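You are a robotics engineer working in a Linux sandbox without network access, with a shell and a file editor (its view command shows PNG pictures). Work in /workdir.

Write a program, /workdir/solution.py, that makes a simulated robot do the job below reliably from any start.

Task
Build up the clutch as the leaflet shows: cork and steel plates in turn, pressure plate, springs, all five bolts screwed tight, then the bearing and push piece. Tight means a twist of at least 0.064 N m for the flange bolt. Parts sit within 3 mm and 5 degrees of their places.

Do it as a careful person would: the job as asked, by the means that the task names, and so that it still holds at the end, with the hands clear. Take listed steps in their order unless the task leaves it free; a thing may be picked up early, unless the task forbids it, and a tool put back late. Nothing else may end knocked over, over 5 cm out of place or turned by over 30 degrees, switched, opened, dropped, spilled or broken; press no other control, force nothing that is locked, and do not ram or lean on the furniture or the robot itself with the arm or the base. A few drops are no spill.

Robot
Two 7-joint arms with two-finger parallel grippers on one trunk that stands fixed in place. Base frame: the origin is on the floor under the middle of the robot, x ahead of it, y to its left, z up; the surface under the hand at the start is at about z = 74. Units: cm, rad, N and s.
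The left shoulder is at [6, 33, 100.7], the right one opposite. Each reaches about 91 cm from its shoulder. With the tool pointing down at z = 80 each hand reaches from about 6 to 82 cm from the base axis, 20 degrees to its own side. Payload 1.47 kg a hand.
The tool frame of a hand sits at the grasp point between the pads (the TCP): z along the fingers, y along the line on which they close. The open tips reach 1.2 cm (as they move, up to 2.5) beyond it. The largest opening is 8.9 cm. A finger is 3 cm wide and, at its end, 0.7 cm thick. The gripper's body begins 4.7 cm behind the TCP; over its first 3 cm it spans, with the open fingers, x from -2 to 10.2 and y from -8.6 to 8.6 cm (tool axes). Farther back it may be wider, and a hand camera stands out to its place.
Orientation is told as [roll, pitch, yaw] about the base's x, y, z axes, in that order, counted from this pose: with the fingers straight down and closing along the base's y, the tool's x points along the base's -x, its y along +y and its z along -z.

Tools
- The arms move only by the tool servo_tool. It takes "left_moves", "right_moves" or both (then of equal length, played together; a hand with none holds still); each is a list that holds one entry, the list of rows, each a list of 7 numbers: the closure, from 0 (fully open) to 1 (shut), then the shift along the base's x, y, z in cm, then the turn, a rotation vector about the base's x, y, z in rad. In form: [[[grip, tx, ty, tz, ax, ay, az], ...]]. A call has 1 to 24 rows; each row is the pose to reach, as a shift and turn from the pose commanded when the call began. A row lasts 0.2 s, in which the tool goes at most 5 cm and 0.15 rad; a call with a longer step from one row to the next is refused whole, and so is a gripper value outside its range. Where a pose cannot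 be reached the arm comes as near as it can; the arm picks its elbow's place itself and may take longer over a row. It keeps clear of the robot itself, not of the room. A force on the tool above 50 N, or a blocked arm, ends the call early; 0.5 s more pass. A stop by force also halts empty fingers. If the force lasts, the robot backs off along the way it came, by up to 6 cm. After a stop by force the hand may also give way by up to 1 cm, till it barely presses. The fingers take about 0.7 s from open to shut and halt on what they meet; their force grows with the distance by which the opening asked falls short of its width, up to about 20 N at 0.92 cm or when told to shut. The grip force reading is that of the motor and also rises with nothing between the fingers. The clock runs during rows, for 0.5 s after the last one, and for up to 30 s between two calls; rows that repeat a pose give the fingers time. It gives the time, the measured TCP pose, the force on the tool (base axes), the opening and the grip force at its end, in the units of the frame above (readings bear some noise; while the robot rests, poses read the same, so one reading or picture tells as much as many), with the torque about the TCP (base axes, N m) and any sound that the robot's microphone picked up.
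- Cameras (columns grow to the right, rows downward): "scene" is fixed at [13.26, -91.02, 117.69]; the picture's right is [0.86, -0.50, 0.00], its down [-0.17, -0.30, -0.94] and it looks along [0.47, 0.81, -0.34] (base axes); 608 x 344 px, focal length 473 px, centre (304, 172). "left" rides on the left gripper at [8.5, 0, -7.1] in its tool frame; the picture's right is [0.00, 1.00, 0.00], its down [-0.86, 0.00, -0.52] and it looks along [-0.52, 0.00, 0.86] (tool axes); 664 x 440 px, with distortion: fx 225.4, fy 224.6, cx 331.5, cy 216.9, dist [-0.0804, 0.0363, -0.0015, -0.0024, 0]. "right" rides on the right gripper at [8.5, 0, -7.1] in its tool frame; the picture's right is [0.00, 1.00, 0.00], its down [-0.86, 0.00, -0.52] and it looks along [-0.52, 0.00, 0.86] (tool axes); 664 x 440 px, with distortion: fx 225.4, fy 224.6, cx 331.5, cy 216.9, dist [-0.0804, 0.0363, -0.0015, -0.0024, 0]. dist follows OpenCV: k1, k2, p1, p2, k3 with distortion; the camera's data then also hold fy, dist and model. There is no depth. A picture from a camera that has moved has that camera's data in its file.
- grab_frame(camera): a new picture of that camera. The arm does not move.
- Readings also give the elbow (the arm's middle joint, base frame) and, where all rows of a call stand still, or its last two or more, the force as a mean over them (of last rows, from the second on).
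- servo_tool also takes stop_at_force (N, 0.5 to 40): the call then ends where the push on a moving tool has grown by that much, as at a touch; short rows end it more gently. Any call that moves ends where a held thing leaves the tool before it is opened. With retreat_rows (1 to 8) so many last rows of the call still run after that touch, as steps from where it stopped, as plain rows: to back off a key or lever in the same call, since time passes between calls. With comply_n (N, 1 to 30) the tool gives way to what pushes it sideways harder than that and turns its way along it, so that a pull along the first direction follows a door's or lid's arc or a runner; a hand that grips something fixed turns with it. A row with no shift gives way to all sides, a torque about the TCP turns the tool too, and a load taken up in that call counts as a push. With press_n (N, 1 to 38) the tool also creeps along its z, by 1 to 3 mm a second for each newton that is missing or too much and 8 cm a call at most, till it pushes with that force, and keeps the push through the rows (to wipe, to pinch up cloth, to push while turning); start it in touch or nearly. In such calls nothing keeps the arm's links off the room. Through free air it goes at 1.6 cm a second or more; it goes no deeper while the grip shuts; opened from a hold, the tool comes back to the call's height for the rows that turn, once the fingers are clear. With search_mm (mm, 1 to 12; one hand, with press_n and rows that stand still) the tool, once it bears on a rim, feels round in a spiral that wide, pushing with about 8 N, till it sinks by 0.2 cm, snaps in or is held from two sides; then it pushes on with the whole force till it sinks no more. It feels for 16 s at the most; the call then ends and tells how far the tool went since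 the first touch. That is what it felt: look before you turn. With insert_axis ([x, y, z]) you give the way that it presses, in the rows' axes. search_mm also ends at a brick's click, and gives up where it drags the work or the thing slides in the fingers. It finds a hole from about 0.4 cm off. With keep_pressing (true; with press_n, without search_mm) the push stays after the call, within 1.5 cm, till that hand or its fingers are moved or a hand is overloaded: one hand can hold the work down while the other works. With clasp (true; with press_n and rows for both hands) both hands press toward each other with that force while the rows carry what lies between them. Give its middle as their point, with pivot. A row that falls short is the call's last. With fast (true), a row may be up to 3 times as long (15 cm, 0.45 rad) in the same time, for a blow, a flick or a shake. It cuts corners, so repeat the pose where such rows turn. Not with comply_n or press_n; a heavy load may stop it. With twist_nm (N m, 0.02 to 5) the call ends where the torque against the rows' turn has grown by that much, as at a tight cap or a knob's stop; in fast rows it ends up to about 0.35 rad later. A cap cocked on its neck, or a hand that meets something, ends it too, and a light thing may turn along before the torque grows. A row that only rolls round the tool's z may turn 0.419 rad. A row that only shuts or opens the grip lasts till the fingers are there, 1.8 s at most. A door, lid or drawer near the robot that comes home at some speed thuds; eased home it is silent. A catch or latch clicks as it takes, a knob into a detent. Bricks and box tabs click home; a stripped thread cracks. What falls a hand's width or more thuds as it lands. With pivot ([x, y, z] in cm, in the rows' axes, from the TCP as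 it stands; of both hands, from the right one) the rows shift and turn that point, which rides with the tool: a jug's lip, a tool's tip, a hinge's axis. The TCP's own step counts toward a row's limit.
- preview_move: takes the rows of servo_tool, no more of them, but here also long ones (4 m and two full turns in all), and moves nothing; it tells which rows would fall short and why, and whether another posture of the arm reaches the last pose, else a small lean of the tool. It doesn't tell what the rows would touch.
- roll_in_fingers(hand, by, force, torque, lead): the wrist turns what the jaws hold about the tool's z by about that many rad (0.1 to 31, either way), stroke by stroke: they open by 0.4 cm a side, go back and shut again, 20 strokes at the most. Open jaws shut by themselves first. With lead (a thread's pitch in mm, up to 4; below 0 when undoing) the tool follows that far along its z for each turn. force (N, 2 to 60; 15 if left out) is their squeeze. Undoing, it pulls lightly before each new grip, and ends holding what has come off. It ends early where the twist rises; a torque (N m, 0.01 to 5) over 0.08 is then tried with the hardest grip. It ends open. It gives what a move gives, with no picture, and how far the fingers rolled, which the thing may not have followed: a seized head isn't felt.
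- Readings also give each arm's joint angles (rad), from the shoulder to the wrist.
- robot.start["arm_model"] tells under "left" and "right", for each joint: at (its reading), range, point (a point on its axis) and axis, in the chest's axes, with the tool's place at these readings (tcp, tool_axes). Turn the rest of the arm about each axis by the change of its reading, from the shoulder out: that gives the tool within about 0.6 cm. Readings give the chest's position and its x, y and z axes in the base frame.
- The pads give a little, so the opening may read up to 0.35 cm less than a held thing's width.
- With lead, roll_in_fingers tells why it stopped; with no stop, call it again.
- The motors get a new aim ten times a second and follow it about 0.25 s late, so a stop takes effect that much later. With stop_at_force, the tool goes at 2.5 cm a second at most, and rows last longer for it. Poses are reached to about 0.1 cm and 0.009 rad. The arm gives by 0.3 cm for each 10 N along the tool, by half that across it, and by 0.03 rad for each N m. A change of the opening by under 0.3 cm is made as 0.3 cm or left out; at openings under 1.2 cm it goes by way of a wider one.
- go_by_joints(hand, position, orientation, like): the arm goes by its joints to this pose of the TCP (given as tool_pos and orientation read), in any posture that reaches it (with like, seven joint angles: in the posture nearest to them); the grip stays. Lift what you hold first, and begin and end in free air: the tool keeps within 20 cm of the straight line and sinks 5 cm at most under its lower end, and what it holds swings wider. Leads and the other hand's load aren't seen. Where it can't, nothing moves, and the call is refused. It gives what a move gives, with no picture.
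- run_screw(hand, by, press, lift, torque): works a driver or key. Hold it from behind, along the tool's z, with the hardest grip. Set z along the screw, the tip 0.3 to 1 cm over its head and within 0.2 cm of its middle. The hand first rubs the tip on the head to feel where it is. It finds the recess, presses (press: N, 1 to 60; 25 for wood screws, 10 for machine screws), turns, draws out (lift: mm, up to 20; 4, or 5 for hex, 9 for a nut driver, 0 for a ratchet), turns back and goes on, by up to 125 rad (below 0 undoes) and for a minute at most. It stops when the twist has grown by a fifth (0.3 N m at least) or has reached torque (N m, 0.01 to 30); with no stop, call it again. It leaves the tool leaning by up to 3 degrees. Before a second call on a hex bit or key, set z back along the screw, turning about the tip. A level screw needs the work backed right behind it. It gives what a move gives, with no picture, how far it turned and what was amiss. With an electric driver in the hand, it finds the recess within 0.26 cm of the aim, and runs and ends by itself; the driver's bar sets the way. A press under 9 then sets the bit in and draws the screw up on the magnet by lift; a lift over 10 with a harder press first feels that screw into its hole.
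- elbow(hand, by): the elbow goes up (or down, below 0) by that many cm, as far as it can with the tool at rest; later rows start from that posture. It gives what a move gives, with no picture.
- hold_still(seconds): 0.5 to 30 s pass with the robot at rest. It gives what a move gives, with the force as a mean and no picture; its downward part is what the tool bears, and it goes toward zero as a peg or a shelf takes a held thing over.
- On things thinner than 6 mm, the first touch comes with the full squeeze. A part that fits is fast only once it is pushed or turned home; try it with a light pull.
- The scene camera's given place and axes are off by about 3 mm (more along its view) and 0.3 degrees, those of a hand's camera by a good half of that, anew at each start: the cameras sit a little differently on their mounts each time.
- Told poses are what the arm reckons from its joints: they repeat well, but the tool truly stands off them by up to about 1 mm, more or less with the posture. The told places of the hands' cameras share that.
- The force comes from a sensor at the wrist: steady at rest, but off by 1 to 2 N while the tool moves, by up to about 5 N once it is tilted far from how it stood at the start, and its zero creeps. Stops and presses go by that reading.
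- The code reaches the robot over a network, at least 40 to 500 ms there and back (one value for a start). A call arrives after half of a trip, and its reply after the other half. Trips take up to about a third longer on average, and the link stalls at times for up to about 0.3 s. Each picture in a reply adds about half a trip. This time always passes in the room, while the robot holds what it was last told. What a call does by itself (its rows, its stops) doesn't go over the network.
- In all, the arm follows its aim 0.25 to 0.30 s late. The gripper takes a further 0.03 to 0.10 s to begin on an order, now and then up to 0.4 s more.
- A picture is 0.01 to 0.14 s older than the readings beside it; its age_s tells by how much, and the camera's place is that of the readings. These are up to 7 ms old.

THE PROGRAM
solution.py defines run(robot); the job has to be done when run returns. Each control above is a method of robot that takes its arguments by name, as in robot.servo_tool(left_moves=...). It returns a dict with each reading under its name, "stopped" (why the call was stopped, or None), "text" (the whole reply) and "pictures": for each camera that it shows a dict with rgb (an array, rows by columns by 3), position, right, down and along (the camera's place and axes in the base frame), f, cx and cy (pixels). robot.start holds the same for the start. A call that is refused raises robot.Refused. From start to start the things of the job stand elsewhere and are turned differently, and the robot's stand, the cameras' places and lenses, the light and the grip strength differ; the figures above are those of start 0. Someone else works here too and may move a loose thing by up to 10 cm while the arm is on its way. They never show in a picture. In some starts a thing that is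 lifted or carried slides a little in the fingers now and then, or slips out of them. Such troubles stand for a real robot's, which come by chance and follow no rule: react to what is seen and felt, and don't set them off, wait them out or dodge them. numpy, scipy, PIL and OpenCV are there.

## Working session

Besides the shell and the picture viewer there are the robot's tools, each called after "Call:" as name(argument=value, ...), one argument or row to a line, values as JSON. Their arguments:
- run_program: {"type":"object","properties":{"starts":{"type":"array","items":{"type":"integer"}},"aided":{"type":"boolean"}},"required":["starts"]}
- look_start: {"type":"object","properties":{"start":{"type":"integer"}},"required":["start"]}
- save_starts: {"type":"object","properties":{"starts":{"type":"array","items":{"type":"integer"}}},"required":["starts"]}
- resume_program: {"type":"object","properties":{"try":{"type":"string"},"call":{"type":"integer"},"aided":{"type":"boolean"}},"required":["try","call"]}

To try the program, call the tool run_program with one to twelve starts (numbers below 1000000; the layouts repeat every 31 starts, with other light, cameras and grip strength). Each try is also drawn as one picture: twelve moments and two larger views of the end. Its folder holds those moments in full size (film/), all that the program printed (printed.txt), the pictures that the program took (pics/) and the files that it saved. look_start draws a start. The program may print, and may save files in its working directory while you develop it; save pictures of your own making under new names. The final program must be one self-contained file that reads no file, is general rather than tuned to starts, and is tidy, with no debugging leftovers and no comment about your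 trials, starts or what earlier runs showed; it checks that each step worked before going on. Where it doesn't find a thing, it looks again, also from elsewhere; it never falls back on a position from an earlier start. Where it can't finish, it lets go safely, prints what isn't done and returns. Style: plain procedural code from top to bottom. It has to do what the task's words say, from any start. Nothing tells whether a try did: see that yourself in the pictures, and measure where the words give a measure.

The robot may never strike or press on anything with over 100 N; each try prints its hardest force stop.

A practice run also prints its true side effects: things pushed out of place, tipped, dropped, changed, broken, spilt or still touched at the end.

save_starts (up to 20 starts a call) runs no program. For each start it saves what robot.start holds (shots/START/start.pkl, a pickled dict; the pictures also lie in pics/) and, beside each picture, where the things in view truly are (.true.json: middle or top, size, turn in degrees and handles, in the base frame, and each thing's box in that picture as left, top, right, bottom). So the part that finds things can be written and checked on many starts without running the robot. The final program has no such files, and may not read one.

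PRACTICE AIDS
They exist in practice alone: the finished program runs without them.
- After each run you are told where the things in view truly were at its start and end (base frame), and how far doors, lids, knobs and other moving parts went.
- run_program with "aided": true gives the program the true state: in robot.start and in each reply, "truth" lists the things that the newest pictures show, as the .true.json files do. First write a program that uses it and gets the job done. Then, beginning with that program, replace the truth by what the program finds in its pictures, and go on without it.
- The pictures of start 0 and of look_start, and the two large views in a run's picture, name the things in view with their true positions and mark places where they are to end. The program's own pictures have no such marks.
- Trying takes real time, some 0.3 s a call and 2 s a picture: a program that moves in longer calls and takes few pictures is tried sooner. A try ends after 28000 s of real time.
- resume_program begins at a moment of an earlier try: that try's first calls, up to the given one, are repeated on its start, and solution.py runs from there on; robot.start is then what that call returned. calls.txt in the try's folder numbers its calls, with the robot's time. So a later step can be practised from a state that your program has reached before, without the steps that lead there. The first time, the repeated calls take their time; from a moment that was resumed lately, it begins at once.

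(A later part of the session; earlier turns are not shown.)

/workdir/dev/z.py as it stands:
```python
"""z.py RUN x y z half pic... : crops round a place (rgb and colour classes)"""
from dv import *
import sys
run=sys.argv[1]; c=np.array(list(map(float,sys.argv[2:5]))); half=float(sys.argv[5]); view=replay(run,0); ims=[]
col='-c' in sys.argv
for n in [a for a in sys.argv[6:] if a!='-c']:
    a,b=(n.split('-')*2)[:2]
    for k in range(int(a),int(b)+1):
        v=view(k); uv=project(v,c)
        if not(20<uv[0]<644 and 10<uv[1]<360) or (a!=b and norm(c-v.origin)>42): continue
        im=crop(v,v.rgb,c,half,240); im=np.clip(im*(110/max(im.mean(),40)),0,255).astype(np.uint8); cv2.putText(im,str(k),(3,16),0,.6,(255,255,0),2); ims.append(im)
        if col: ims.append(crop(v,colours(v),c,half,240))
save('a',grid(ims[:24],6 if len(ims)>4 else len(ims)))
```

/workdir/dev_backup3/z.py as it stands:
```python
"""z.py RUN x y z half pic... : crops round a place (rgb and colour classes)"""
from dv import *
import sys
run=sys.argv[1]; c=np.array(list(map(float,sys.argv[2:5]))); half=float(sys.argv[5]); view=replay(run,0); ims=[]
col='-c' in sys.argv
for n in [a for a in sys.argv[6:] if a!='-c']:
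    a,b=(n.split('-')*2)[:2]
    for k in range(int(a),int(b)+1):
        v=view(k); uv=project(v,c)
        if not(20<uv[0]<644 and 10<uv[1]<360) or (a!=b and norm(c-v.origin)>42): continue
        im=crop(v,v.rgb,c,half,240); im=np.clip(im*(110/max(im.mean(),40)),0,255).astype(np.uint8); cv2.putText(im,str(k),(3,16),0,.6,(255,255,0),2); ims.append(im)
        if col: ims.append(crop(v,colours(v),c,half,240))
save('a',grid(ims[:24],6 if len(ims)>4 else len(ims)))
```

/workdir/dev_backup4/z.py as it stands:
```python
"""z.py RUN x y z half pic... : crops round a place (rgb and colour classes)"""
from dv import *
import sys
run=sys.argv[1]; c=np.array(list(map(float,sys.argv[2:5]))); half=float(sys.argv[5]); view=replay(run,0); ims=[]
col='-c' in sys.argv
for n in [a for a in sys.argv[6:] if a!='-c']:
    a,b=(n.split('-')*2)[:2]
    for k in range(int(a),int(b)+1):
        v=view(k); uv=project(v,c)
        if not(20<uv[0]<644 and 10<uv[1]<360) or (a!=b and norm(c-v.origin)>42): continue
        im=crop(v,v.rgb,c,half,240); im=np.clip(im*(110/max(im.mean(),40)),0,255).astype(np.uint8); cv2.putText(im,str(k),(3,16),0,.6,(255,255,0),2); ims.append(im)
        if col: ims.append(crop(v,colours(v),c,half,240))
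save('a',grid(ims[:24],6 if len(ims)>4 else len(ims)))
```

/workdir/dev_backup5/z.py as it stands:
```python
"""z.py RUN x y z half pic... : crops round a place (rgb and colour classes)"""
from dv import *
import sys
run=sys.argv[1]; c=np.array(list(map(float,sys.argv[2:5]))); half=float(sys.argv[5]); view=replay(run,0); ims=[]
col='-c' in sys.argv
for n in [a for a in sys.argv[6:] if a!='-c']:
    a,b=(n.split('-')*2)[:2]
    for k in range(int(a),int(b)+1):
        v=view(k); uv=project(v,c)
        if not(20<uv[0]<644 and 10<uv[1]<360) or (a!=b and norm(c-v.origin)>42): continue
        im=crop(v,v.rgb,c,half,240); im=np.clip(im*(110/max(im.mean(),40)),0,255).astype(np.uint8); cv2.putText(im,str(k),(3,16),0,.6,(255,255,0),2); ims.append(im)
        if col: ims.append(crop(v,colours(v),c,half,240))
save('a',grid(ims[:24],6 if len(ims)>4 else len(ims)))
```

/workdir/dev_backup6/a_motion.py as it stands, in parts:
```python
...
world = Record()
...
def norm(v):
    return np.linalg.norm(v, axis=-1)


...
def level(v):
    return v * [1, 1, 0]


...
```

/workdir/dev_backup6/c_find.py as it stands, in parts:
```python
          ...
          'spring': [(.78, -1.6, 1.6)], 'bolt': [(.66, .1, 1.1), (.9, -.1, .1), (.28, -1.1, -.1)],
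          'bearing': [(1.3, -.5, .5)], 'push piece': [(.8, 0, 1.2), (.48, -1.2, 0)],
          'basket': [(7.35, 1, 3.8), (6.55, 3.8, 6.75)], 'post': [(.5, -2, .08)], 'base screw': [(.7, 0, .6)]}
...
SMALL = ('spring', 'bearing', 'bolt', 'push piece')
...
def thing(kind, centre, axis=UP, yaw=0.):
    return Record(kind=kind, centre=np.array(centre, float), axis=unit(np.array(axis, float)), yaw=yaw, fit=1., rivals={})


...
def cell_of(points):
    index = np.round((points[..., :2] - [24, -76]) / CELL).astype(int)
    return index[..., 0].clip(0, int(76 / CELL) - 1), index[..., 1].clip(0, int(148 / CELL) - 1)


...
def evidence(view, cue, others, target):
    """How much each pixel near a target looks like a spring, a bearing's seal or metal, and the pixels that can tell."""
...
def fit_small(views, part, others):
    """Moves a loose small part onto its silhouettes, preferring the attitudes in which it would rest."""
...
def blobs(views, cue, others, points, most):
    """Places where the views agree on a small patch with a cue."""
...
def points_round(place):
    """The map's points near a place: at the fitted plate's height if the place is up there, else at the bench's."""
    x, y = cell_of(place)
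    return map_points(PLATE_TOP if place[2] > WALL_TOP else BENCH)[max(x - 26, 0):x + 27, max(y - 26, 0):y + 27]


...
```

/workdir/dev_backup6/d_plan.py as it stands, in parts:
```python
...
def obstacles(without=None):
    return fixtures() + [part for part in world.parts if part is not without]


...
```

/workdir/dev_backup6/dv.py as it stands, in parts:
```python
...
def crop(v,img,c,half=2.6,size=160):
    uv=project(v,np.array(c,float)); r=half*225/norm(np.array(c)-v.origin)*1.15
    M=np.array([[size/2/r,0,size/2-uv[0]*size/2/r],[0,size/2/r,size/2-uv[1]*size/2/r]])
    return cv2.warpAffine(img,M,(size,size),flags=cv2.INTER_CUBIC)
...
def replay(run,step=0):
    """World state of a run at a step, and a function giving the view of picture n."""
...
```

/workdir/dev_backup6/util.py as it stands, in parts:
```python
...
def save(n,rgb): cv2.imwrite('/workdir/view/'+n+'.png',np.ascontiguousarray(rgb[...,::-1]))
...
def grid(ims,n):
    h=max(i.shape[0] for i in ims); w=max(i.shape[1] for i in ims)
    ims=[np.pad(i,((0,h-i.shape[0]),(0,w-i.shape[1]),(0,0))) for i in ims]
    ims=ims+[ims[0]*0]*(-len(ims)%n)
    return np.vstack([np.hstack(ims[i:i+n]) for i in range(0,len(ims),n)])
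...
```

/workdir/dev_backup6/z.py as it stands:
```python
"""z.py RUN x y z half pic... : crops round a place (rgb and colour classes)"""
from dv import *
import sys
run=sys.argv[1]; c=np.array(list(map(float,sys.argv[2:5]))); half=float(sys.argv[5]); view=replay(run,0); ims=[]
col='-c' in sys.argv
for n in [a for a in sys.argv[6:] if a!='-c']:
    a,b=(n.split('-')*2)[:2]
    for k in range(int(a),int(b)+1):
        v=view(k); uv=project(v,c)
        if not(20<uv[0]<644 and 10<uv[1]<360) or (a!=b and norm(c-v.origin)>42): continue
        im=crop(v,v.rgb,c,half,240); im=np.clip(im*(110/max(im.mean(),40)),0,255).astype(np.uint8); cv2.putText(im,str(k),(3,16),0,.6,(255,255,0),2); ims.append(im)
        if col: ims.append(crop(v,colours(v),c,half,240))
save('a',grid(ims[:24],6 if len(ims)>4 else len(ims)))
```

```bash
cd /workdir/dev; export OMP_NUM_THREADS=1; python z.py 023_start36 82 1 75.6 4 137 138 151 152 179 180 221 222 223 324 325 326 -c; sed -n '/^def fixtures/,/^def evidence/p' c_find.py | head -150
```

```text
def fixtures():
    """The basket with all that is fitted to it."""
    basket = world.basket
    screws = circle(9.9, 4, BASE_TOP - BENCH) @ turn_z(basket.yaw + PI / 4).T + basket.centre
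    return [basket] + [thing('base screw', p) for p in screws] + [thing('post', p) for p in posts()] + world.fitted


def posts(centre=None):
    basket = world.basket
    return circle(POST_CIRCLE, 5) @ turn_z(basket.yaw).T + level(basket.centre if centre is None else centre) + UP * POST_TOP


# ---------------------------------------------------------------- maps of the bench from several pictures

CELL = .25


def map_points(z):
    return np.dstack([*np.mgrid[24:100:CELL, -76:72:CELL], np.full((int(76 / CELL), int(148 / CELL)), z)])


def cell_of(points):
    index = np.round((points[..., :2] - [24, -76]) / CELL).astype(int)
    return index[..., 0].clip(0, int(76 / CELL) - 1), index[..., 1].clip(0, int(148 / CELL) - 1)


def bench_map(views, images, masks, points):
    """The mean of one image per view over points, near views counting most, and the number of views behind it."""
    total, weight, count = np.zeros(points.shape[:2]), 1e-9, np.zeros(points.shape[:2])
    for view, image, mask in zip(views, images, masks):
        pixels = project(view, points)
        distance = norm(points - view.origin)
        seen = (sample(mask, pixels) > .5) & (distance < 1.75 * (view.origin[2] - BENCH))
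        total, weight, count = total + seen * sample(image, pixels) / 255 / distance ** 2, weight + seen / distance ** 2, count + seen
    return (total / weight).astype(np.float32), count


def band_mean(image, inner, outer):
    reach = int(outer / CELL) + 1
    radius = np.hypot(*np.mgrid[-reach:reach + 1, -reach:reach + 1]) * CELL
    kernel = ((radius >= inner) & (radius <= outer)).astype(np.float32)
    return cv2.filter2D(image, -1, kernel / kernel.sum())


def peaks(score, points, least, apart, most):
    score, found = score.copy(), []
    while len(found) < most and score.max() > least:
        best = np.unravel_index(score.argmax(), score.shape)
        found.append((float(score[best]), points[best]))
        score[norm(level(points - points[best])) < apart] = 0
    return found


def find_basket(views):
    """The basket by its square red base, or None."""
    points = map_points(BASE_TOP)
    red, mat = (bench_map(views, [v.share[name] for v in views], [v.free for v in views], points)[0] for name in ('red', 'mat'))
    offsets = np.dstack(np.mgrid[-11:11.1:CELL, -11:11.1:CELL])
    best = (0, None)
    for yaw in np.arange(-PI / 4, PI / 4, PI / 36):
        square = abs(offsets @ turn_z(yaw)[:2, :2]).max(2)
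        inside, around = (square < 8.5) & (norm(offsets) > 7.5), (square > 8.5) & (square < 10)
        score = cv2.filter2D(red - mat, -1, inside / inside.sum()) - cv2.filter2D(red, -1, around / around.sum())
        for value, p in peaks(score, points, .15, 10, 1):
            best = max(best, (value, thing('basket', level(p) + UP * BENCH, yaw=yaw)), key=lambda b: b[0])
    return best[1]


def bore_contrast(view, places):
    """How much each place looks like a post's top: a light rim round a dark bore."""
    light = np.log(view.rgb.mean(2, dtype=np.float32) + 15)
    rim, bore = (sample(light, project(view, places[..., None, :] + circle(r, 10))) for r in (.38, .19))
    seen = sample(view.free, project(view, places[..., None, :] + circle(.5, 4))).min(-1)
    return np.tanh(rim - bore).mean(-1) * seen


def sight_posts(view, reach, which=range(5)):
    """Where one picture shows the tops of the posts: their numbers and places."""
    places = posts()[list(which)]
    for half, together in ((reach, True), (.1, False)):
        steps = np.linspace(-half, half, 2 * int(max(half / .06, 8)) + 1)
        shifts = np.stack([*np.meshgrid(steps, steps), np.zeros((len(steps),) * 2)], -1).reshape(-1, 3)
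        score = bore_contrast(view, places[:, None] + shifts)
        places = places + shifts[score.sum(0).argmax() if together else score.argmax(1)]
    clear = score.max(1) > .15
    return np.array(which)[clear], places[clear]


def calibrate(hand, views):
    """Finds the basket exactly, and with it how this hand's camera sits on its mount."""
    start, yaw = world.basket.centre.copy(), world.basket.yaw
    sightings = [(view, *sight_posts(view, 1.2)) for view in views]
    sightings = [(view, numbers, project(view, places)) for view, numbers, places in sightings if len(numbers) > 3]
    if len(sightings) < 2:
        return False

    def misfit(x):
        world.basket.centre, world.basket.yaw = start + [*x[6:8], 0], yaw + x[8]
        errors = [x[:3] / [.12, .12, .25], x[3:6] / .003]
        for view, numbers, pixels in sightings:
            aim(view, x[:6])
            errors.append((project(view, posts()[numbers]) - pixels).ravel() / .3)
        return np.concatenate(errors)

    result = least_squares(misfit, np.zeros(9), loss='soft_l1', x_scale=[1, 1, 1, .03, .03, .03, 1, 1, .1])
    good = np.median(abs(misfit(result.x))) < 1.5
    log('calibrate', hand, result.x[:3], result.x[3:6] * 57.3, world.basket.centre, world.basket.yaw * 57.3, np.median(abs(misfit(result.x))), len(sightings))  #D
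    if good:
        world.correction[hand] = result.x[:6]
    else:
        world.basket.centre, world.basket.yaw = start, yaw
    return good


# ---------------------------------------------------------------- rings and pressure plate, by their edges

def outline(kind):
    """Points on a flat thing's edges, their outward directions, and their heights where they face the camera."""
    count = REPEATS[kind]
    if kind == 'plate':
        rim, hole = circle(1, 60), circle(1, 14)
        holes = (circle(POST_CIRCLE, count, .2)[:, None] + .82 * hole).reshape(-1, 3)
        points = np.r_[5.8 * rim + .2 * UP, 1.6 * rim[::3] + 1.6 * UP, holes]
        return points, np.r_[rim, rim[::3], -np.tile(hole, (count, 1))], np.r_[np.full(80, np.nan), holes[:, 2]]
    bore, outside_radius = WALL[kind]
    root, end, half = (outside_radius, 6.42, .55) if kind == 'cork' else (bore, 4.32, .35)
    rim = circle(1, 96)
    plain = abs(wrap(heading(rim), 2 * PI / count)) * root > half + .15
    outer, inner = rim[plain | (root < 5)], rim[plain | (root > 5)]
    tab = np.array([[end, -.4 * half, 0], [end, .4 * half, 0]]
                   + [[root + f * (end - root), sign * half, 0] for sign in (-1, 1) for f in (.4, .55, .7)])
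    outward = np.array([[np.sign(end - root), 0, 0]] * 2 + [[0, sign, 0] for sign in (-1, 1) for _ in range(3)])
    turns = [turn_z(2 * PI * k / count).T for k in range(count)]
    points = np.vstack([outside_radius * outer, bore * inner, *(tab @ R for R in turns)])
    _, low, high = SHAPES[kind][0]
    return points + high * UP, np.vstack([outer, -inner, *(outward @ R for R in turns)]), np.full(len(points), low)


def trace_edges(view, mask, kind, centre, R, reach):
    """The picture's edges near those of a flat thing: model points, pixels, directions across, and weights."""
    points, outward, facing_height = outline(kind)
    facing = (unit(view.origin - points @ R.T - centre) * (outward @ R.T)).sum(1) > 0
    points[facing, 2] = facing_height[facing]
    points, outward = points[np.isfinite(points[:, 2])], outward[np.isfinite(points[:, 2])]
    pixels = project(view, points @ R.T + centre)
    along = unit(project(view, (points + .02 * np.cross(UP, outward)) @ R.T + centre) - pixels)
    across = along[:, ::-1] * [1, -1]
    steps = np.arange(-reach - 2, reach + 2.01, .25)
    line = pixels[:, None] + steps[:, None] * across[:, None]
    profile = sum(sample(view.rgb, line + k * along[:, None]) for k in (-.8, 0, .8)) / 3
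```

View /workdir/view/a.png

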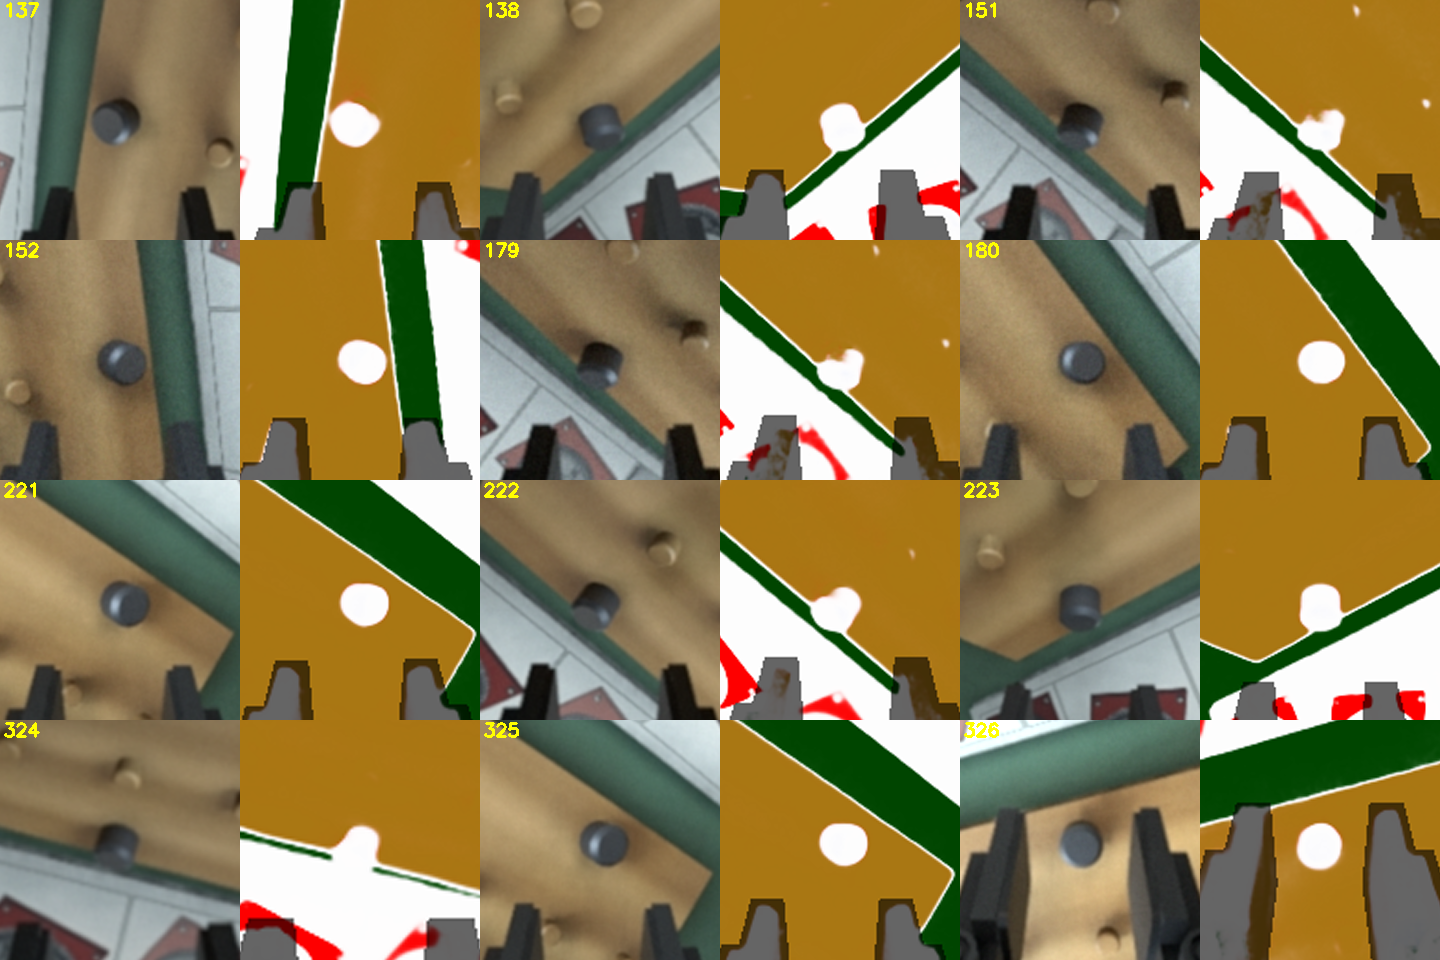

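```bash
cd /workdir/dev; export OMP_NUM_THREADS=1; sed -n '/^def replay/,/^def /p' dv.py | head -30; cat t37.py | head -20; sed -n '/^def map_ground/,/^def evidence/p' c_find.py; cat > t53.py <<'E'
from dv import *
view=replay('023_start36',19)
for a,b in ((137,138),(151,152),(179,180),(221,222),(324,325)):
    V=[view(a),view(b)]; world.parts=[]
    c=np.array([82,1,75.4])
    for s,p in blobs(V,'metal',obstacles(),points_round(c),12):
        if norm(level(p-c))<2:
            print(a,s,p,'ground',world.ground[cell_of(p)])
            q=fit_small(V,thing('push piece',p),obstacles())
            for r in world.results: print('    ',round(r[0],1),r[1],r[2],round(r[3],2))
print(np.round(world.ground[cell_of(np.array([[x,1,0] for x in np.arange(80,85,.25)]))],1))
E
python t53.py
```

```text
def replay(run,step=0):
    """World state of a run at a step, and a function giving the view of picture n."""
    folder=glob.glob(f'/workdir/runs/{run}')[0]
    vars(world).update(pickle.loads(zlib.decompress(open(f'{folder}/state_{step}.pkl','rb').read())))
    meta=pickle.load(open(folder+'/meta.pkl','rb')); world.metas=meta
    for k,v in dict(mat=False,boards=[],tried_at=[],count=0,truth=None,readings={},to_fit=(['cork','steel']*3+['cork','plate']+['spring']*5+['bolt']*5+['bearing','push piece'])[step:]).items(): vars(world).setdefault(k,v)
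    fs=sorted([f for f in glob.glob(folder+'/pics/*.png') if not f.split('/')[-1].startswith('000')],key=lambda f:int(f.split('/')[-1].split('_')[0]))[-len(meta):]
    def view(n):
        m=meta[n-1]; pic=dict(m['pic'],rgb=cv2.imread(fs[n-1])[...,::-1].copy())
        v=make_view(m['hand'],pic,m['pose'],m['gap']); v.meta=m; v.n=n
        v.truth=[dict(t,kind=NAMES.get(t['name'])) for t in m['truth'] or []]
        return v
    return view
from sv import *
def at(run,step,first):
    g=[x for x in surveys(run) if x[2][0]>=first][0]
    V,T=load_survey(run,g[1],g[2]); world.surveys=1
    m=V[-1].meta; world.offset=m['offset'] if isinstance(m['offset'],dict) else world.offset
    for h in SIDE:
        p,R=PARKED[h]; world.readings.update({h+'_tool_pos':p,h+'_orientation':Rotation.from_matrix(R@POINTING_DOWN).as_euler('xyz'),h+'_finger_gap':3.,h+'_joint angles':posture(h,p,R)})
    global search_plate
    import dv; dv.search_plate=lambda:[]
    survey(V); world.failed_grips=[]; world.tried_at=[]
    return V,T
if __name__=='__main__':
    V,T=at('021_start14',12,170)
    part=min(world.parts,key=lambda p:norm(p.centre-[76.2,2.6,74.8])); print(part.kind,part.centre,part.axis)
    t0=time.time(); print(plan_grip(part,posts()[4]),time.time()-t0); t0=time.time(); print(plan_drag(part),time.time()-t0)
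    V,T=at('021_start6',17,220)
    part=max(world.parts,key=lambda p:p.centre[0]); print(part.kind,part.centre,part.axis)
    t0=time.time(); print(plan_grip(part,posts()[4]),time.time()-t0); t0=time.time(); print(plan_drag(part),time.time()-t0)
    print([viewpoints(h,part.centre,part)[0] for h in SIDE])
def map_ground(views, flat):
    """The heights of all that stays on the bench: wood, racks, the basket's base, and tall things like the leaflet."""
    points = map_points(BENCH)
    masks = [view.free * (1 - painted(view, flat + fixtures(), .2)) for view in views]
    wood = bench_map(views, [v.share['wood'] for v in views], masks, map_points(WOOD_TOP - .2))[0] > .5
    shares, counts = zip(*(bench_map([view], [view.share['mat']], [view.free], points) for view in views))
    world.mat = mat = (np.max(shares, 0) > .6) | world.mat & (np.sum(counts, 0) < 2)
    boards = opened(closed(wood, 3), 9)
    ground = np.where(opened(wood, .5) | boards, WOOD_TOP, BENCH).astype(np.float32)
    outlines = cv2.findContours(cv2.erode((boards & ~closed(mat, 1)).astype(np.uint8), disc(.75 / CELL)), cv2.RETR_EXTERNAL, cv2.CHAIN_APPROX_NONE)[0]
    world.boards = [map_points(WOOD_TOP)[line[:, 0, 1], line[:, 0, 0]] for line in outlines if cv2.contourArea(line) * CELL ** 2 > 100]
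    for rack in world.racks:
        along, across = np.moveaxis(abs((points - rack.centre) @ turn_z(rack.yaw))[..., :2], -1, 0)
        ground[(along < 7.5) & (across < 3.25)] = WOOD_TOP
        ground[(along < 8.5) & (across < 2.3) & (ground > BENCH)] = RACK_FLOOR
    ground[abs((points - world.basket.centre) @ turn_z(world.basket.yaw)).max(2) < 8.55] = BASE_TOP
    known = ground.copy()
    for part in flat:
        raise_to(known, part, 1.)
    strange = closed(opened(~mat & (known == BENCH), 3), 14) & ~mat & (np.cumsum(opened(mat, 3), 0) > 0)
    depth = np.cumsum(strange, 0)
    depth -= np.maximum.accumulate(depth * ~strange, 0)
    world.ground = np.where(strange, BENCH + np.minimum(1 + 2.4 * CELL * depth, 24), ground).astype(np.float32)
    world.free_mat = mat & (ground == BENCH)
    world.bench = cv2.erode((closed(opened(mat, 1) | (known > BENCH), 6) & ~strange).astype(np.uint8), disc(.75 / CELL)) > 0


# ---------------------------------------------------------------- small parts, by their silhouettes

def broad(mask, radius):
    """The part of a mask that discs of this radius fit into, and a little more."""
    core = cv2.distanceTransform(np.uint8(mask), cv2.DIST_L2, 5) > radius
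    return np.uint8(cv2.distanceTransform(np.uint8(~core), cv2.DIST_L2, 5) < 1.25 * radius + 1)


def top_of(part):
    return hulls(part)[..., 2].max()


def plain_top(view, plate):
    """The pixels that show the even top of the pressure plate."""
    inside, cut = np.zeros_like(view.free), np.zeros_like(view.free)
    cups = circle(POST_CIRCLE, 5, .2)[:, None] + circle(1.05, 12)
    for mask, points in ((inside, circle(5.55, 30, .2)), (cut, np.r_[circle(1.8, 20, .2), circle(1.8, 20, 1.7)]), *((cut, cup) for cup in cups)):
        paint_hull(view, mask, points @ attitude(plate).T + plate.centre)
    return inside * (1 - cut)


def metal_in(view):
    """How much each pixel looks like bare or blackened metal."""
    base, board = np.zeros_like(view.free), np.zeros_like(view.free)
    paint_hull(view, base, corners((-8.8, 8.8, -8.8, 8.8, 0, BASE_TOP - BENCH)) @ turn_z(world.basket.yaw).T + world.basket.centre)
    for points in world.boards:
        paint_hull(view, board, points)
    mat, wood, red = (cv2.dilate(view.share[name], disc(2)) for name in ('mat', 'wood', 'red'))
    seams = np.maximum(np.minimum(mat * (1 - board), np.maximum(wood, red * base)), np.minimum(wood, red * base))
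    metal = cv2.add(view.share['grey'], cv2.add(view.share['red'] * (1 - base), view.share['mat'] * board))
    return cv2.morphologyEx(cv2.subtract(metal, seams), cv2.MORPH_OPEN, disc(1))


def evidence(view, cue, others, target):
137 0.9368293972969055 [81.75  1.   76.1 ] ground 75.4
     236.6 [82.04  0.97 76.68] [-0.07  0.13 -0.99] 0.53
     209.9 [82.    1.03 75.44] [-0.   -0.01  1.  ] 0.55
     219.6 [82.46  0.96 76.17] [-0.96  0.28 -0.03] 0.51
     184.5 [82.    1.01 76.77] [ 0.01  0.03 -1.  ] 0.53
137 0.49307574062347415 [80.5   2.25 76.8 ] ground 75.4
     387.8 [81.45  1.54 76.33] [ 0.66 -0.72 -0.21] 0.48
     324.5 [80.51  2.29 76.58] [-0.02 -0.    1.  ] 0.26
     198.1 [81.47  1.54 76.25] [ 0.67 -0.75 -0.02] 0.45
     315.8 [80.64  2.21 77.72] [ 0.01  0.01 -1.  ] 0.28
137 0.48866290464401246 [83.   0.  75.4] ground 75.4
     215.9 [81.77  1.38 76.94] [-0.12  0.27  0.95] 0.58
     261.6 [81.83  1.35 76.48] [-0.03  0.06  1.  ] 0.46
     265.0 [82.35  0.92 76.22] [-0.91  0.42 -0.04] 0.52
     215.3 [81.88  1.2  77.03] [ 0.03 -0.02 -1.  ] 0.58
137 0.4199787706851959 [83.25  1.75 74.7 ] ground 75.4
     106.6 [81.69  0.88 76.62] [ 0.5   0.18 -0.85] 0.66
     72.5 [81.99  1.04 75.4 ] [ 0.   -0.01  1.  ] 0.67
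     105.7 [82.47  1.11 76.07] [-1.    0.   -0.02] 0.62
     88.5 [81.96  0.99 76.55] [ 0.02  0.05 -1.  ] 0.66
151 0.9271686168670654 [81.75  1.25 76.1 ] ground 75.4
     271.0 [81.93  1.09 76.72] [-0.12  0.02 -0.99] 0.5
     209.6 [81.84  1.1  75.43] [0.01 0.   1.  ] 0.57
     243.6 [82.35  1.1  76.18] [-1.   -0.02 -0.02] 0.48
     207.6 [81.84  1.13 76.81] [-0.   -0.01 -1.  ] 0.49
151 0.4122275740623474 [83.25  2.5  74.7 ] ground 75.4
     237.4 [82.2   1.2  75.86] [-0.8  -0.33  0.5 ] 0.53
     377.1 [83.3   2.42 74.25] [-0.03  0.    1.  ] 0.25
     221.2 [82.37  1.7  75.9 ] [-0.7  -0.71  0.02] 0.46
     384.4 [83.32  2.47 75.44] [ 0.02 -0.   -1.  ] 0.24
179 0.9422230812072754 [82.   1.  76.1] ground 75.4
     247.1 [81.89  1.12 77.04] [-0.01 -0.08 -1.  ] 0.53
     256.5 [81.88  1.11 76.43] [-0.03 -0.01  1.  ] 0.44
     255.0 [82.35  1.05 76.3 ] [-1.   -0.04 -0.03] 0.46
     187.6 [81.86  1.12 77.13] [ 0.01 -0.03 -1.  ] 0.53
179 0.42101878538131715 [83.25  2.   75.4 ] ground 75.4
     208.4 [81.61  0.75 77.18] [-0.17 -0.37  0.91] 0.6
     221.2 [81.66  0.73 76.96] [-0.04 -0.04  1.  ] 0.48
     301.4 [82.37  1.15 76.31] [-0.98 -0.21 -0.03] 0.45
     217.6 [81.78  1.01 77.25] [ 0.03 -0.02 -1.  ] 0.55
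221 0.9346695037841797 [81.75  1.   76.1 ] ground 75.4
     171.9 [81.99  1.34 76.94] [-0.07 -0.31 -0.95] 0.6
     197.6 [81.97  1.16 75.94] [-0.01  0.01  1.  ] 0.49
     198.8 [82.39  1.08 76.31] [-1.    0.02 -0.04] 0.51
     145.4 [81.96  1.14 76.81] [-0.02 -0.03 -1.  ] 0.58
324 0.9860021563529968 [81.75  1.   76.1 ] ground 75.4
     18.2 [81.93  1.29 76.7 ] [-0.02 -0.27 -0.96] 0.78
     12.8 [81.92  1.07 75.45] [0.01 0.   1.  ] 0.78
     50.3 [82.27  0.71 76.07] [-0.75  0.66  0.01] 0.62
     24.0 [81.93  1.12 76.58] [-0.   -0.04 -1.  ] 0.73
[75.4 75.4 75.4 75.4 75.4 75.4 75.4 75.4 75.4 75.4 75.4 75.4 75.4 75.4 74.  74.  74.  74.  74.  74. ]
```

```bash
cd /workdir/dev; export OMP_NUM_THREADS=1; cat > ev.py <<'E'
"""ev.py RUN STEP cue x y z half pics : evidence crops"""
from dv import *
import sys
run,step,cue=sys.argv[1],int(sys.argv[2]),sys.argv[3]; c=np.array(list(map(float,sys.argv[4:7]))); half=float(sys.argv[7]); view=replay(run,step); I=[]
world.parts=[p for p in world.parts if p.kind not in SMALL or norm(p.centre-c)>3]
for n in sys.argv[8:]:
    v=view(int(n)); e,m=evidence(v,cue,obstacles(),c)
    im=crop(v,v.rgb,c,half,200); im=np.clip(im*(110/max(im.mean(),40)),0,255).astype(np.uint8); cv2.putText(im,n,(3,16),0,.6,(255,255,0),2)
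    I+=[im,crop(v,np.dstack([e*m,e*m,e*m+120*(1-m)]),c,half,200)]
save('a',grid(I,6))
E
python ev.py 023_start36 19 metal 82 1 76 5 137 138 151 179 222 324
```

```text
(no output)
```

View /workdir/view/a.png

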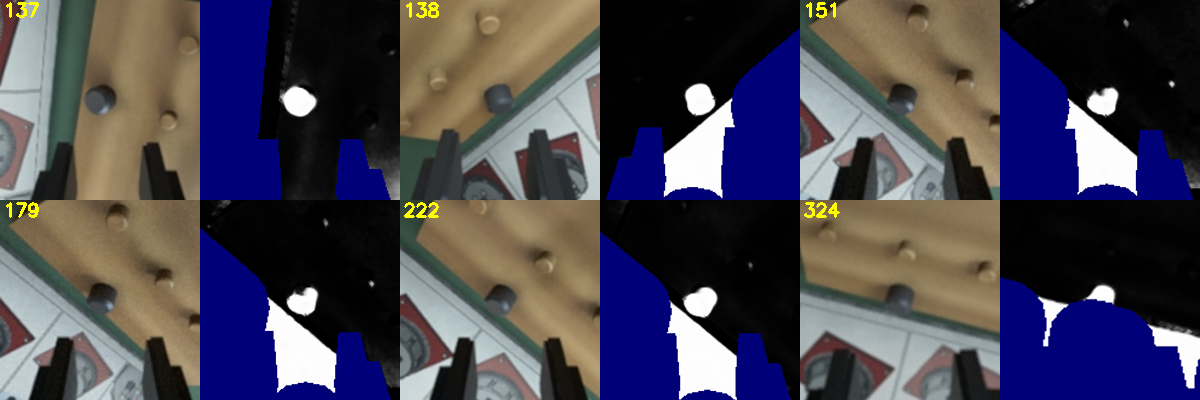

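```bash
cd /workdir; for s in 32 33 39 40 43 45 52 61; do awk -v s=$s '/TRY|set down/{t=$0} /SURVEY/{v=$0} / seen /{e=$0} /last view/{l=$0} / hover /{h=$0} /not found/{print s": "t; print "      "$0} /has moved/{print s": MOVED "t; print "     "e; print "     "l; print "     "h}' runs/023_start$s/log.txt | sed 's/np.float64//g' | cut -c1-200; done
```

```text
32: 289 TRY cork [71.39, 3.89, 75.71] 0
      295    not found; saw [('spring', [72.6, -4.2, 75.7], 0.8)] pic 45
32: 340 TRY cork [71.52, 3.92, 75.64] 0
      363    not found; saw [('spring', [72.6, -4.2, 75.7], 0.81)] pic 59
32: MOVED 1835 TRY bolt [76.93, -18.94, 76.06] 0
     1851  seen bolt [76.86, -18.85, 76.29] tilt 178 yaw 0 fit 0.60 pic 169 
     1857    last view 2.41 0.31
     1857  hover bolt [76.58, -18.67, 76.34] tilt 110 yaw 0 fit 0.46 pic 170 
32: MOVED 2068 TRY bolt [55.92, -17.76, 82.29] 0
     2082  seen bolt [54.47, -19.21, 84.31] tilt 140 yaw 0 fit 0.68 pic 218 
     2090    last view 0.43 0.1
     2090  hover bolt [54.05, -17.94, 82.9] tilt 108 yaw 0 fit 0.18 pic 219 
32: 2143 TRY bolt [59.43, -12.28, 84.97] 0
      2155    not found; saw [('push piece', [59.2, -18.3, 81.5], 0.56), ('push piece', [55.7, -19.1, 81.9], 0.63)] pic 235
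32: 2214 TRY bolt [55.75, -13.74, 84.32] 0
      2229    not found; saw [('push piece', [55.7, -18.8, 81.7], 0.49), ('push piece', [57.5, -19.9, 81.5], (0.62))] pic 251
32: 2277 TRY bolt [52.94, -11.54, 81.0] 0
      2288    not found; saw [('push piece', [59.4, -16.7, 83.5], 0.84)] pic 267
32: 2660 TRY push piece [59.61, -16.25, 84.91] 0
      2666    not found; saw [('bolt', [55.3, -11.9, 82.6], (0.73)), ('push piece', [58.6, -18.6, 81.3], 0.52), ('bolt', [60.3, -12.5, 81.6], 0.55), ('bolt', [58.2, -10.9, 81.0], (0.51))] pic 296
32: 2725 TRY push piece [76.66, -18.95, 75.4] 3
      2740    not found; saw [('bolt', [76.3, -18.8, 76.4], 0.47)] pic 312
33: MOVED 978 TRY bolt [45.2, -11.86, 75.18] 0
     998  seen bolt [45.18, -11.88, 75.25] tilt 179 yaw 0 fit 0.84 pic 119 
     1005    last view 2.39 0.0
     1005  hover bolt [45.12, -12.11, 75.22] tilt 110 yaw 0 fit 0.49 pic 120 
33: MOVED 2170 TRY push piece [77.03, -23.8, 75.4] 0
     2179  seen push piece [77.02, -23.83, 76.75] tilt 178 yaw 0 fit 0.54 pic 167 TRUTH [-0.02, -0.17, -1.35] yaw -90 tilt 0
     2183    last view 3.36 0.26
     2183  hover push piece [77.02, -23.75, 77.7] tilt 176 yaw 0 fit 0.22 pic 168 TRUTH [-0.02, -0.25, -2.3] yaw -90 tilt 0
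39: MOVED 786 TRY bolt [69.03, -7.94, 75.5] 0
     798  seen bolt [68.94, -7.89, 75.5] tilt 0 yaw 0 fit 0.63 pic 109 
     803    last view 2.89 0.33
     803  hover bolt [68.95, -7.77, 75.5] tilt 0 yaw 0 fit 0.52 pic 110 
40: MOVED 324 TRY plate [76.46, -33.94, 75.52] 0
     279  seen spring [52.4, 1.45, 77.0] tilt 0 yaw 0 fit 0.87 pic 45 TRUTH [0.1, -0.15, -0.0] yaw -92 tilt 0
     282    last view 4.47 0.77
     327  hover plate [75.58, -34.01, 75.42] tilt 2 yaw -4 fit 0.57 pic 51 TRUTH [-1.58, 1.81, 0.18] yaw -75 tilt 0
43: 1722 TRY bolt [33.21, -7.03, 74.93] 0
      1729    not found; saw [] pic 114
43: 1795 TRY bolt [51.86, -15.25, 82.73] 0
      1811    not found; saw [] pic 130
43: 2012 TRY bolt [58.86, -16.55, 81.75] 0
      2024    not found; saw [('bolt', [56.5, -13.3, 83.9], (0.56)), ('push piece', [58.3, -16.2, 80.9], (0.47)), ('bolt', [61.6, -15.0, 85.7], (0.6)), ('push piece', [55.4, -17.8, 84.0], (0.52))] pic
45: 296 TRY plate [64.33, -29.8, 75.53] 0
      306    not found; saw [('bolt', [67.5, -26.5, 76.3], (0.55)), ('push piece', [63.9, -32.1, 76.5], (0.49))] pic 49
52: 332 TRY cork [45.51, 3.75, 75.51] 0
      350    not found; saw [] pic 45
61: 536 TRY plate [76.57, -23.84, 75.66] 0
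      548    not found; saw [('push piece', [76.7, -26.0, 75.9], (0.57))] pic 92
61: 586 TRY plate [76.56, -23.82, 75.63] 1
      606    not found; saw [] pic 106
61: 645 TRY plate [76.56, -23.85, 75.67] 2
      666    not found; saw [] pic 120
61: 702 TRY plate [76.57, -23.85, 75.63] 3
      729    not found; saw [('push piece', [76.7, -26.0, 75.9], (0.52))] pic 134
61: 1037 TRY spring [65.61, -39.98, 74.81] 0
      1048    not found; saw [('spring', [64.0, -32.7, 75.0], (0.8))] pic 181
```

```bash
cd /workdir; awk '$1>1600 && $1<2360' runs/023_start32/log.txt | grep -v -E 'contorted|stopped in row|rolled|top bolt|posts' | sed 's/np.float64//g' | cut -c1-180; echo; awk '$1>1700 && $1<2150' runs/023_start43/log.txt | grep -v -E 'contorted|stopped in row|rolled|top bolt|posts' | sed 's/np.float64//g' | cut -c1-180
```

```text
1607  shut short 0.0 gap 1.76 of 1.8 [0.02, 0.01, -0.02] [0.6, 0.1, -0.6]
1620  set down bolt [36.75, 5.76, 74.97] [0.92, 0.25, -0.31]
1620 TRY bolt [36.75, 5.76, 74.97] 0
1624  seen bolt [36.83, 5.57, 75.04] tilt 107 yaw 0 fit 0.79 pic 164 
1627    last view 2.69 0.79
1627  hover bolt [36.8, 5.59, 75.03] tilt 107 yaw 0 fit 0.81 pic 165 
1627  grip right pass lean 0.00 cost 0.0 open 1.9 rise 0.00 [34.94, 5.0, 77.35]
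1633  shut short 0.0 gap 0.56 of 0.6 [-0.05, 0.02, 0.0] [0.4, 0.2, -0.6]
1647  pass short 0.0 [0.01, 0.05, -0.05] gap 1.24 [1.1, 0.2, 1.3]
1655   expected bolt [49.25, -8.98, 86.51] tilt 0 yaw 140 fit 1.00 pic 166 
1655   measured bolt [48.98, -8.77, 86.53] tilt 0 yaw 140 fit 0.72 pic 166 
1658  seat left [54.2, -16.83, 86.09] entry 86.54 lean 0.01 q7 0.0
1663   rim -0.21
1669   feel [0.1, -0.07] depth 0.38 [2.7, -1.9, 2.3]
1827    stopped: the twist at the wrist rose to the torque asked for
1835 == STEP 17 bolt
1835 TRY bolt [76.93, -18.94, 76.06] 0
1851  seen bolt [76.86, -18.85, 76.29] tilt 178 yaw 0 fit 0.60 pic 169 
1857    last view 2.41 0.31
1857  hover bolt [76.58, -18.67, 76.34] tilt 110 yaw 0 fit 0.46 pic 170 
1857 SETBACK the bolt has moved
1891 SURVEY pic 182 bea[40, -7] bol[77, -19] pus[64, -24] MISSING []
1891 TRY bolt [76.91, -19.04, 76.4] 1
1910  seen bolt [76.85, -19.05, 75.5] tilt 0 yaw 0 fit 0.75 pic 184 
1913    last view 2.84 0.75
1913  hover bolt [76.84, -19.03, 75.5] tilt 0 yaw 0 fit 0.78 pic 185 
1913  grip right fit lean 0.10 cost 0.2 open 2.5 rise 0.00 [76.78, -19.27, 78.29]
1918  shut short 0.0 gap 1.6 of 1.2 [0.02, 0.03, 0.11] [0.2, -0.2, -0.9]
1921 SETBACK the grip on the bolt failed
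1976  on plate push piece [58.5, -18.1, 82.1] tilt 90 yaw 0 fit 0.57 pic 199 
1976  on plate push piece [56.0, -18.66, 81.75] tilt 89 yaw 0 fit 0.75 pic 199 
1976 SURVEY pic 199 bea[40, -7] bol[77, -19] pus[64, -24] pus[58, -18] pus[56, -19] MISSING ['bolt']
1993 TRY bolt [76.63, -18.78, 76.19] 2
1999  seen bolt [76.79, -19.08, 75.5] tilt 0 yaw 0 fit 0.76 pic 201 
2004    last view 2.9 0.76
2004  hover bolt [76.8, -19.07, 75.5] tilt 0 yaw 0 fit 0.80 pic 202 
2004  grip right fit lean 0.10 cost 0.2 open 2.5 rise 0.00 [76.67, -18.85, 78.29]
2009  shut short 0.0 gap 1.56 of 1.2 [-0.03, 0.04, -0.0] [0.5, -0.2, -1.0]
2011 SETBACK the grip on the bolt failed
2068  on plate bolt [55.92, -17.76, 82.29] tilt 108 yaw 0 fit 0.56 pic 216 
2068  on plate bolt [58.57, -12.59, 83.52] tilt 107 yaw 0 fit 0.51 pic 216 TRUTH [0.73, -2.41, -0.82] yaw 115 tilt 0
2068  on plate push piece [60.98, -15.58, 84.48] tilt 0 yaw 0 fit 0.69 pic 216 
2068 SURVEY pic 216 bea[40, -7] bol[76, -19] pus[64, -24] bol[56, -18] pus[61, -16] MISSING []
2068 TRY bolt [55.92, -17.76, 82.29] 0
2082  seen bolt [54.47, -19.21, 84.31] tilt 140 yaw 0 fit 0.68 pic 218 
2090    last view 0.43 0.1
2090  hover bolt [54.05, -17.94, 82.9] tilt 108 yaw 0 fit 0.18 pic 219 
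2090 SETBACK the bolt has moved
2143  on plate bolt [56.51, -12.09, 84.38] tilt 107 yaw 0 fit 0.75 pic 233 
2143  on plate bolt [59.43, -12.28, 84.97] tilt 107 yaw 0 fit 0.82 pic 233 
2143  on plate push piece [59.08, -16.52, 83.16] tilt 90 yaw 0 fit 0.56 pic 233 
2143  on plate push piece [59.0, -18.52, 82.67] tilt 91 yaw 0 fit 0.51 pic 233 
2143  on plate bolt [60.45, -17.51, 83.61] tilt 108 yaw 0 fit 0.46 pic 233 TRUTH [-1.15, 2.51, -0.91] yaw 115 tilt 0
2143  on plate push piece [56.9, -18.45, 83.74] tilt 89 yaw 0 fit 0.70 pic 233 
2143 SURVEY pic 233 bea[40, -7] bol[77, -19] pus[64, -24] bol[57, -12] bol[59, -12] pus[59, -17] pus[57, -18] MISSING []
2143 TRY bolt [59.43, -12.28, 84.97] 0
2155    not found; saw [('push piece', [59.2, -18.3, 81.5], 0.56), ('push piece', [55.7, -19.1, 81.9], 0.63)] pic 235
2155 SETBACK the bolt is not where it was
2214  on plate push piece [58.92, -18.1, 81.74] tilt 89 yaw 0 fit 0.68 pic 249 
2214  on plate push piece [53.24, -17.76, 83.43] tilt 154 yaw 0 fit 0.45 pic 249 
2214  on plate push piece [55.71, -13.89, 84.67] tilt 90 yaw 0 fit 0.68 pic 249 
2214  on plate push piece [56.38, -18.1, 82.43] tilt 90 yaw 0 fit 0.67 pic 249 
2214  on plate push piece [53.73, -9.64, 82.8] tilt 0 yaw 0 fit 0.48 pic 249 
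2214 SURVEY pic 249 bea[40, -7] bol[77, -19] pus[64, -24] pus[59, -18] bol[56, -14] pus[56, -18] MISSING []
2214 TRY bolt [55.75, -13.74, 84.32] 0
2221    REFUSED go_by_joints left [55.98, -12.72, 100.99]
2229    not found; saw [('push piece', [55.7, -18.8, 81.7], 0.49), ('push piece', [57.5, -19.9, 81.5], (0.62))] pic 251
2229 SETBACK the bolt is not where it was
2277  on plate bolt [55.74, -17.81, 81.0] tilt 0 yaw 0 fit 0.58 pic 265 
2277  on plate bolt [57.43, -10.73, 81.64] tilt 107 yaw 0 fit 0.48 pic 265 
2277  on plate bolt [52.94, -11.54, 81.0] tilt 0 yaw 0 fit 0.58 pic 265 
2277  on plate bolt [59.98, -11.77, 81.76] tilt 106 yaw 0 fit 0.62 pic 265 
2277 SURVEY pic 265 bea[40, -7] bol[77, -19] pus[64, -24] bol[56, -18] bol[53, -12] bol[60, -12] MISSING []
2277 TRY bolt [52.94, -11.54, 81.0] 0
2288    not found; saw [('push piece', [59.4, -16.7, 83.5], 0.84)] pic 267
2288 SETBACK the bolt is not where it was
2345  on plate push piece [59.61, -16.25, 84.91] tilt 90 yaw 0 fit 0.75 pic 281 
2345  on plate push piece [56.06, -18.71, 81.51] tilt 89 yaw 0 fit 0.49 pic 281 
2345  on plate bolt [57.32, -17.11, 85.37] tilt 108 yaw 0 fit 0.52 pic 281 
2345 SURVEY pic 281 bea[40, -7] bol[77, -19] bol[64, -24] pus[60, -16] MISSING []
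2345 TRY bolt [64.25, -24.01, 74.95] 0

1712    stopped: the twist at the wrist rose to the torque asked for
1722 == STEP 17 bolt
1722 TRY bolt [33.21, -7.03, 74.93] 0
1729    not found; saw [] pic 114
1729 SETBACK the bolt is not where it was
1795  on plate bolt [51.86, -15.25, 82.73] tilt 107 yaw 0 fit 0.67 pic 128 
1795  on plate bolt [60.29, -16.08, 85.0] tilt 107 yaw 0 fit 0.58 pic 128 
1795  on plate bolt [58.92, -13.85, 82.94] tilt 46 yaw 0 fit 0.50 pic 128 
1795 SURVEY pic 128 bea[67, -8] pus[77, -19] bol[52, -15] bol[60, -16] MISSING []
1795 TRY bolt [51.86, -15.25, 82.73] 0
1811    not found; saw [] pic 130
1811 SETBACK the bolt is not where it was
1864 SURVEY pic 142 bea[67, -8] bol[77, -19] pus[27, -35] MISSING []
1864 TRY bolt [77.03, -19.03, 76.35] 0
1883  seen bolt [77.01, -19.06, 76.39] tilt 179 yaw 0 fit 0.65 pic 144 
1888    last view 2.75 0.47
1888  hover bolt [76.98, -19.06, 76.36] tilt 179 yaw 0 fit 0.58 pic 145 
1888  grip right rough lean 0.10 cost 1.6 open 3.1 rise 0.00 [76.02, -18.8, 78.31]
1896  shut short 0.0 gap 1.6 of 1.8 [-0.01, -0.0, 0.04] [-0.4, 1.1, 0.6]
1912  set down bolt [42.04, 0.06, 75.18] [0.8, 0.15, -0.59]
1912 TRY bolt [42.04, 0.06, 75.18] 0
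1927  seen bolt [42.62, -0.07, 74.92] tilt 107 yaw 0 fit 0.64 pic 147 
1932    last view 2.49 0.67
1932  hover bolt [42.61, -0.07, 74.91] tilt 106 yaw 0 fit 0.75 pic 148 
1932  grip left pass lean 0.00 cost 0.0 open 1.9 rise 0.00 [44.53, 0.25, 77.2]
1938  shut short 0.0 gap 0.96 of 0.6 [0.04, 0.03, -0.02] [-0.1, 1.1, 0.7]
1940 SETBACK the grip on the bolt failed
2012  on plate push piece [59.05, -16.55, 81.62] tilt 89 yaw 0 fit 0.69 pic 162 
2012  on plate push piece [57.02, -18.36, 81.72] tilt 89 yaw 0 fit 0.45 pic 162 
2012  on plate bolt [56.15, -13.32, 83.88] tilt 107 yaw 0 fit 0.53 pic 162 
2012  on plate bolt [60.53, -13.28, 83.27] tilt 106 yaw 0 fit 0.45 pic 162 
2012 SURVEY pic 162 bea[67, -8] pus[43, 0] bol[59, -17] MISSING []
2012 TRY bolt [58.86, -16.55, 81.75] 0
2024    not found; saw [('bolt', [56.5, -13.3, 83.9], (0.56)), ('push piece', [58.3, -16.2, 80.9], (0.47)), ('bolt', [61.6, -15.0, 85.7], (0.6)), ('push piece', [55.4, -17.8, 84.0]
2024 SETBACK the bolt is not where it was
2074 SURVEY pic 176 bea[67, -8] bol[43, 0] pus[32, -40] MISSING []
2074 TRY bolt [42.63, 0.09, 75.09] 1
2094  seen bolt [42.56, 0.07, 74.94] tilt 106 yaw 0 fit 0.65 pic 178 
2102    last view 2.54 0.7
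2102  hover bolt [42.56, 0.05, 74.93] tilt 105 yaw 0 fit 0.72 pic 179 
2102  grip left pass lean 0.00 cost 0.0 open 1.9 rise 0.00 [44.47, 0.43, 77.22]
2113  shut short 0.0 gap 0.92 of 0.6 [-0.05, 0.02, -0.02] [0.1, 0.9, 1.2]
2116 SETBACK the grip on the bolt failed
```

```bash
cd /workdir; awk '$1>2116 && $1<2300' runs/023_start43/log.txt | grep -E 'SURVEY|TRY|seen|SETB|grip|shut' | cut -c1-160; grep -E 'SURVEY|TRY plate|seen|not found' runs/023_start61/log.txt | awk '$1>480 && $1<800' | cut -c1-250; cd dev; export OMP_NUM_THREADS=1; python z.py 023_start43 33.1 -7 75 9 1-20 113-128 129-142 165-190
```

```text
2169 SURVEY pic 191 bea[67, -8] pus[43, 0] bol[25, -10] MISSING []
2169 TRY bolt [24.52, -9.64, 74.85] 0
2195  seen bolt [24.94, -9.79, 74.96] tilt 107 yaw 0 fit 0.83 pic 193 TRUTH [-0.04, 0.09, -0.06] yaw -146 tilt 108
2203  grip left pass lean 0.00 cost 0.0 open 1.9 rise 0.00 [26.57, -8.69, 77.29]
2210  shut short 0.0 gap 0.56 of 0.6 [0.01, -0.05, -0.02] [0.2, 1.1, 0.3]
536 TRY plate [76.57, -23.84, 75.66] 0
548    not found; saw [('push piece', [76.7, -26.0, 75.9], np.float64(0.57))] pic 92
586 SURVEY pic 104 pla[77, -24] spr[66, -40] spr[70, -10] spr[66, -44] spr[60, 7] spr[75, 31] bea[46, 5] bol[48, -13] bol[48, -1] pus[77, -26] pus[71, -2] bol[41, 0] bol[47, -6] bol[74, -9] MISSING []
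586 TRY plate [76.56, -23.82, 75.63] 1
606    not found; saw [] pic 106
645 SURVEY pic 118 pla[77, -24] spr[66, -40] spr[66, -44] spr[60, 7] spr[70, -10] spr[75, 31] bea[46, 5] pus[71, -2] bol[48, -13] bol[77, -26] bol[41, 0] bol[47, -6] bol[48, -1] bol[74, -9] MISSING []
645 TRY plate [76.56, -23.85, 75.67] 2
666    not found; saw [] pic 120
702 SURVEY pic 132 pla[77, -24] spr[66, -40] spr[70, -10] spr[66, -44] spr[60, 7] spr[75, 31] bea[46, 5] bol[48, -13] bol[48, -1] pus[71, -2] bol[41, 0] bol[47, -6] bol[77, -26] bol[74, -9] MISSING []
702 TRY plate [76.57, -23.85, 75.63] 3
729    not found; saw [('push piece', [76.7, -26.0, 75.9], np.float64(0.52))] pic 134
767 SURVEY pic 146 pla[77, -24] spr[66, -40] spr[60, 7] spr[66, -44] spr[70, -10] spr[75, 31] bea[46, 5] pus[71, -2] bol[48, -13] bol[48, -1] bol[47, -6] bol[41, 0] bol[74, -9] MISSING []
767 TRY plate [76.55, -23.82, 75.67] 4
```

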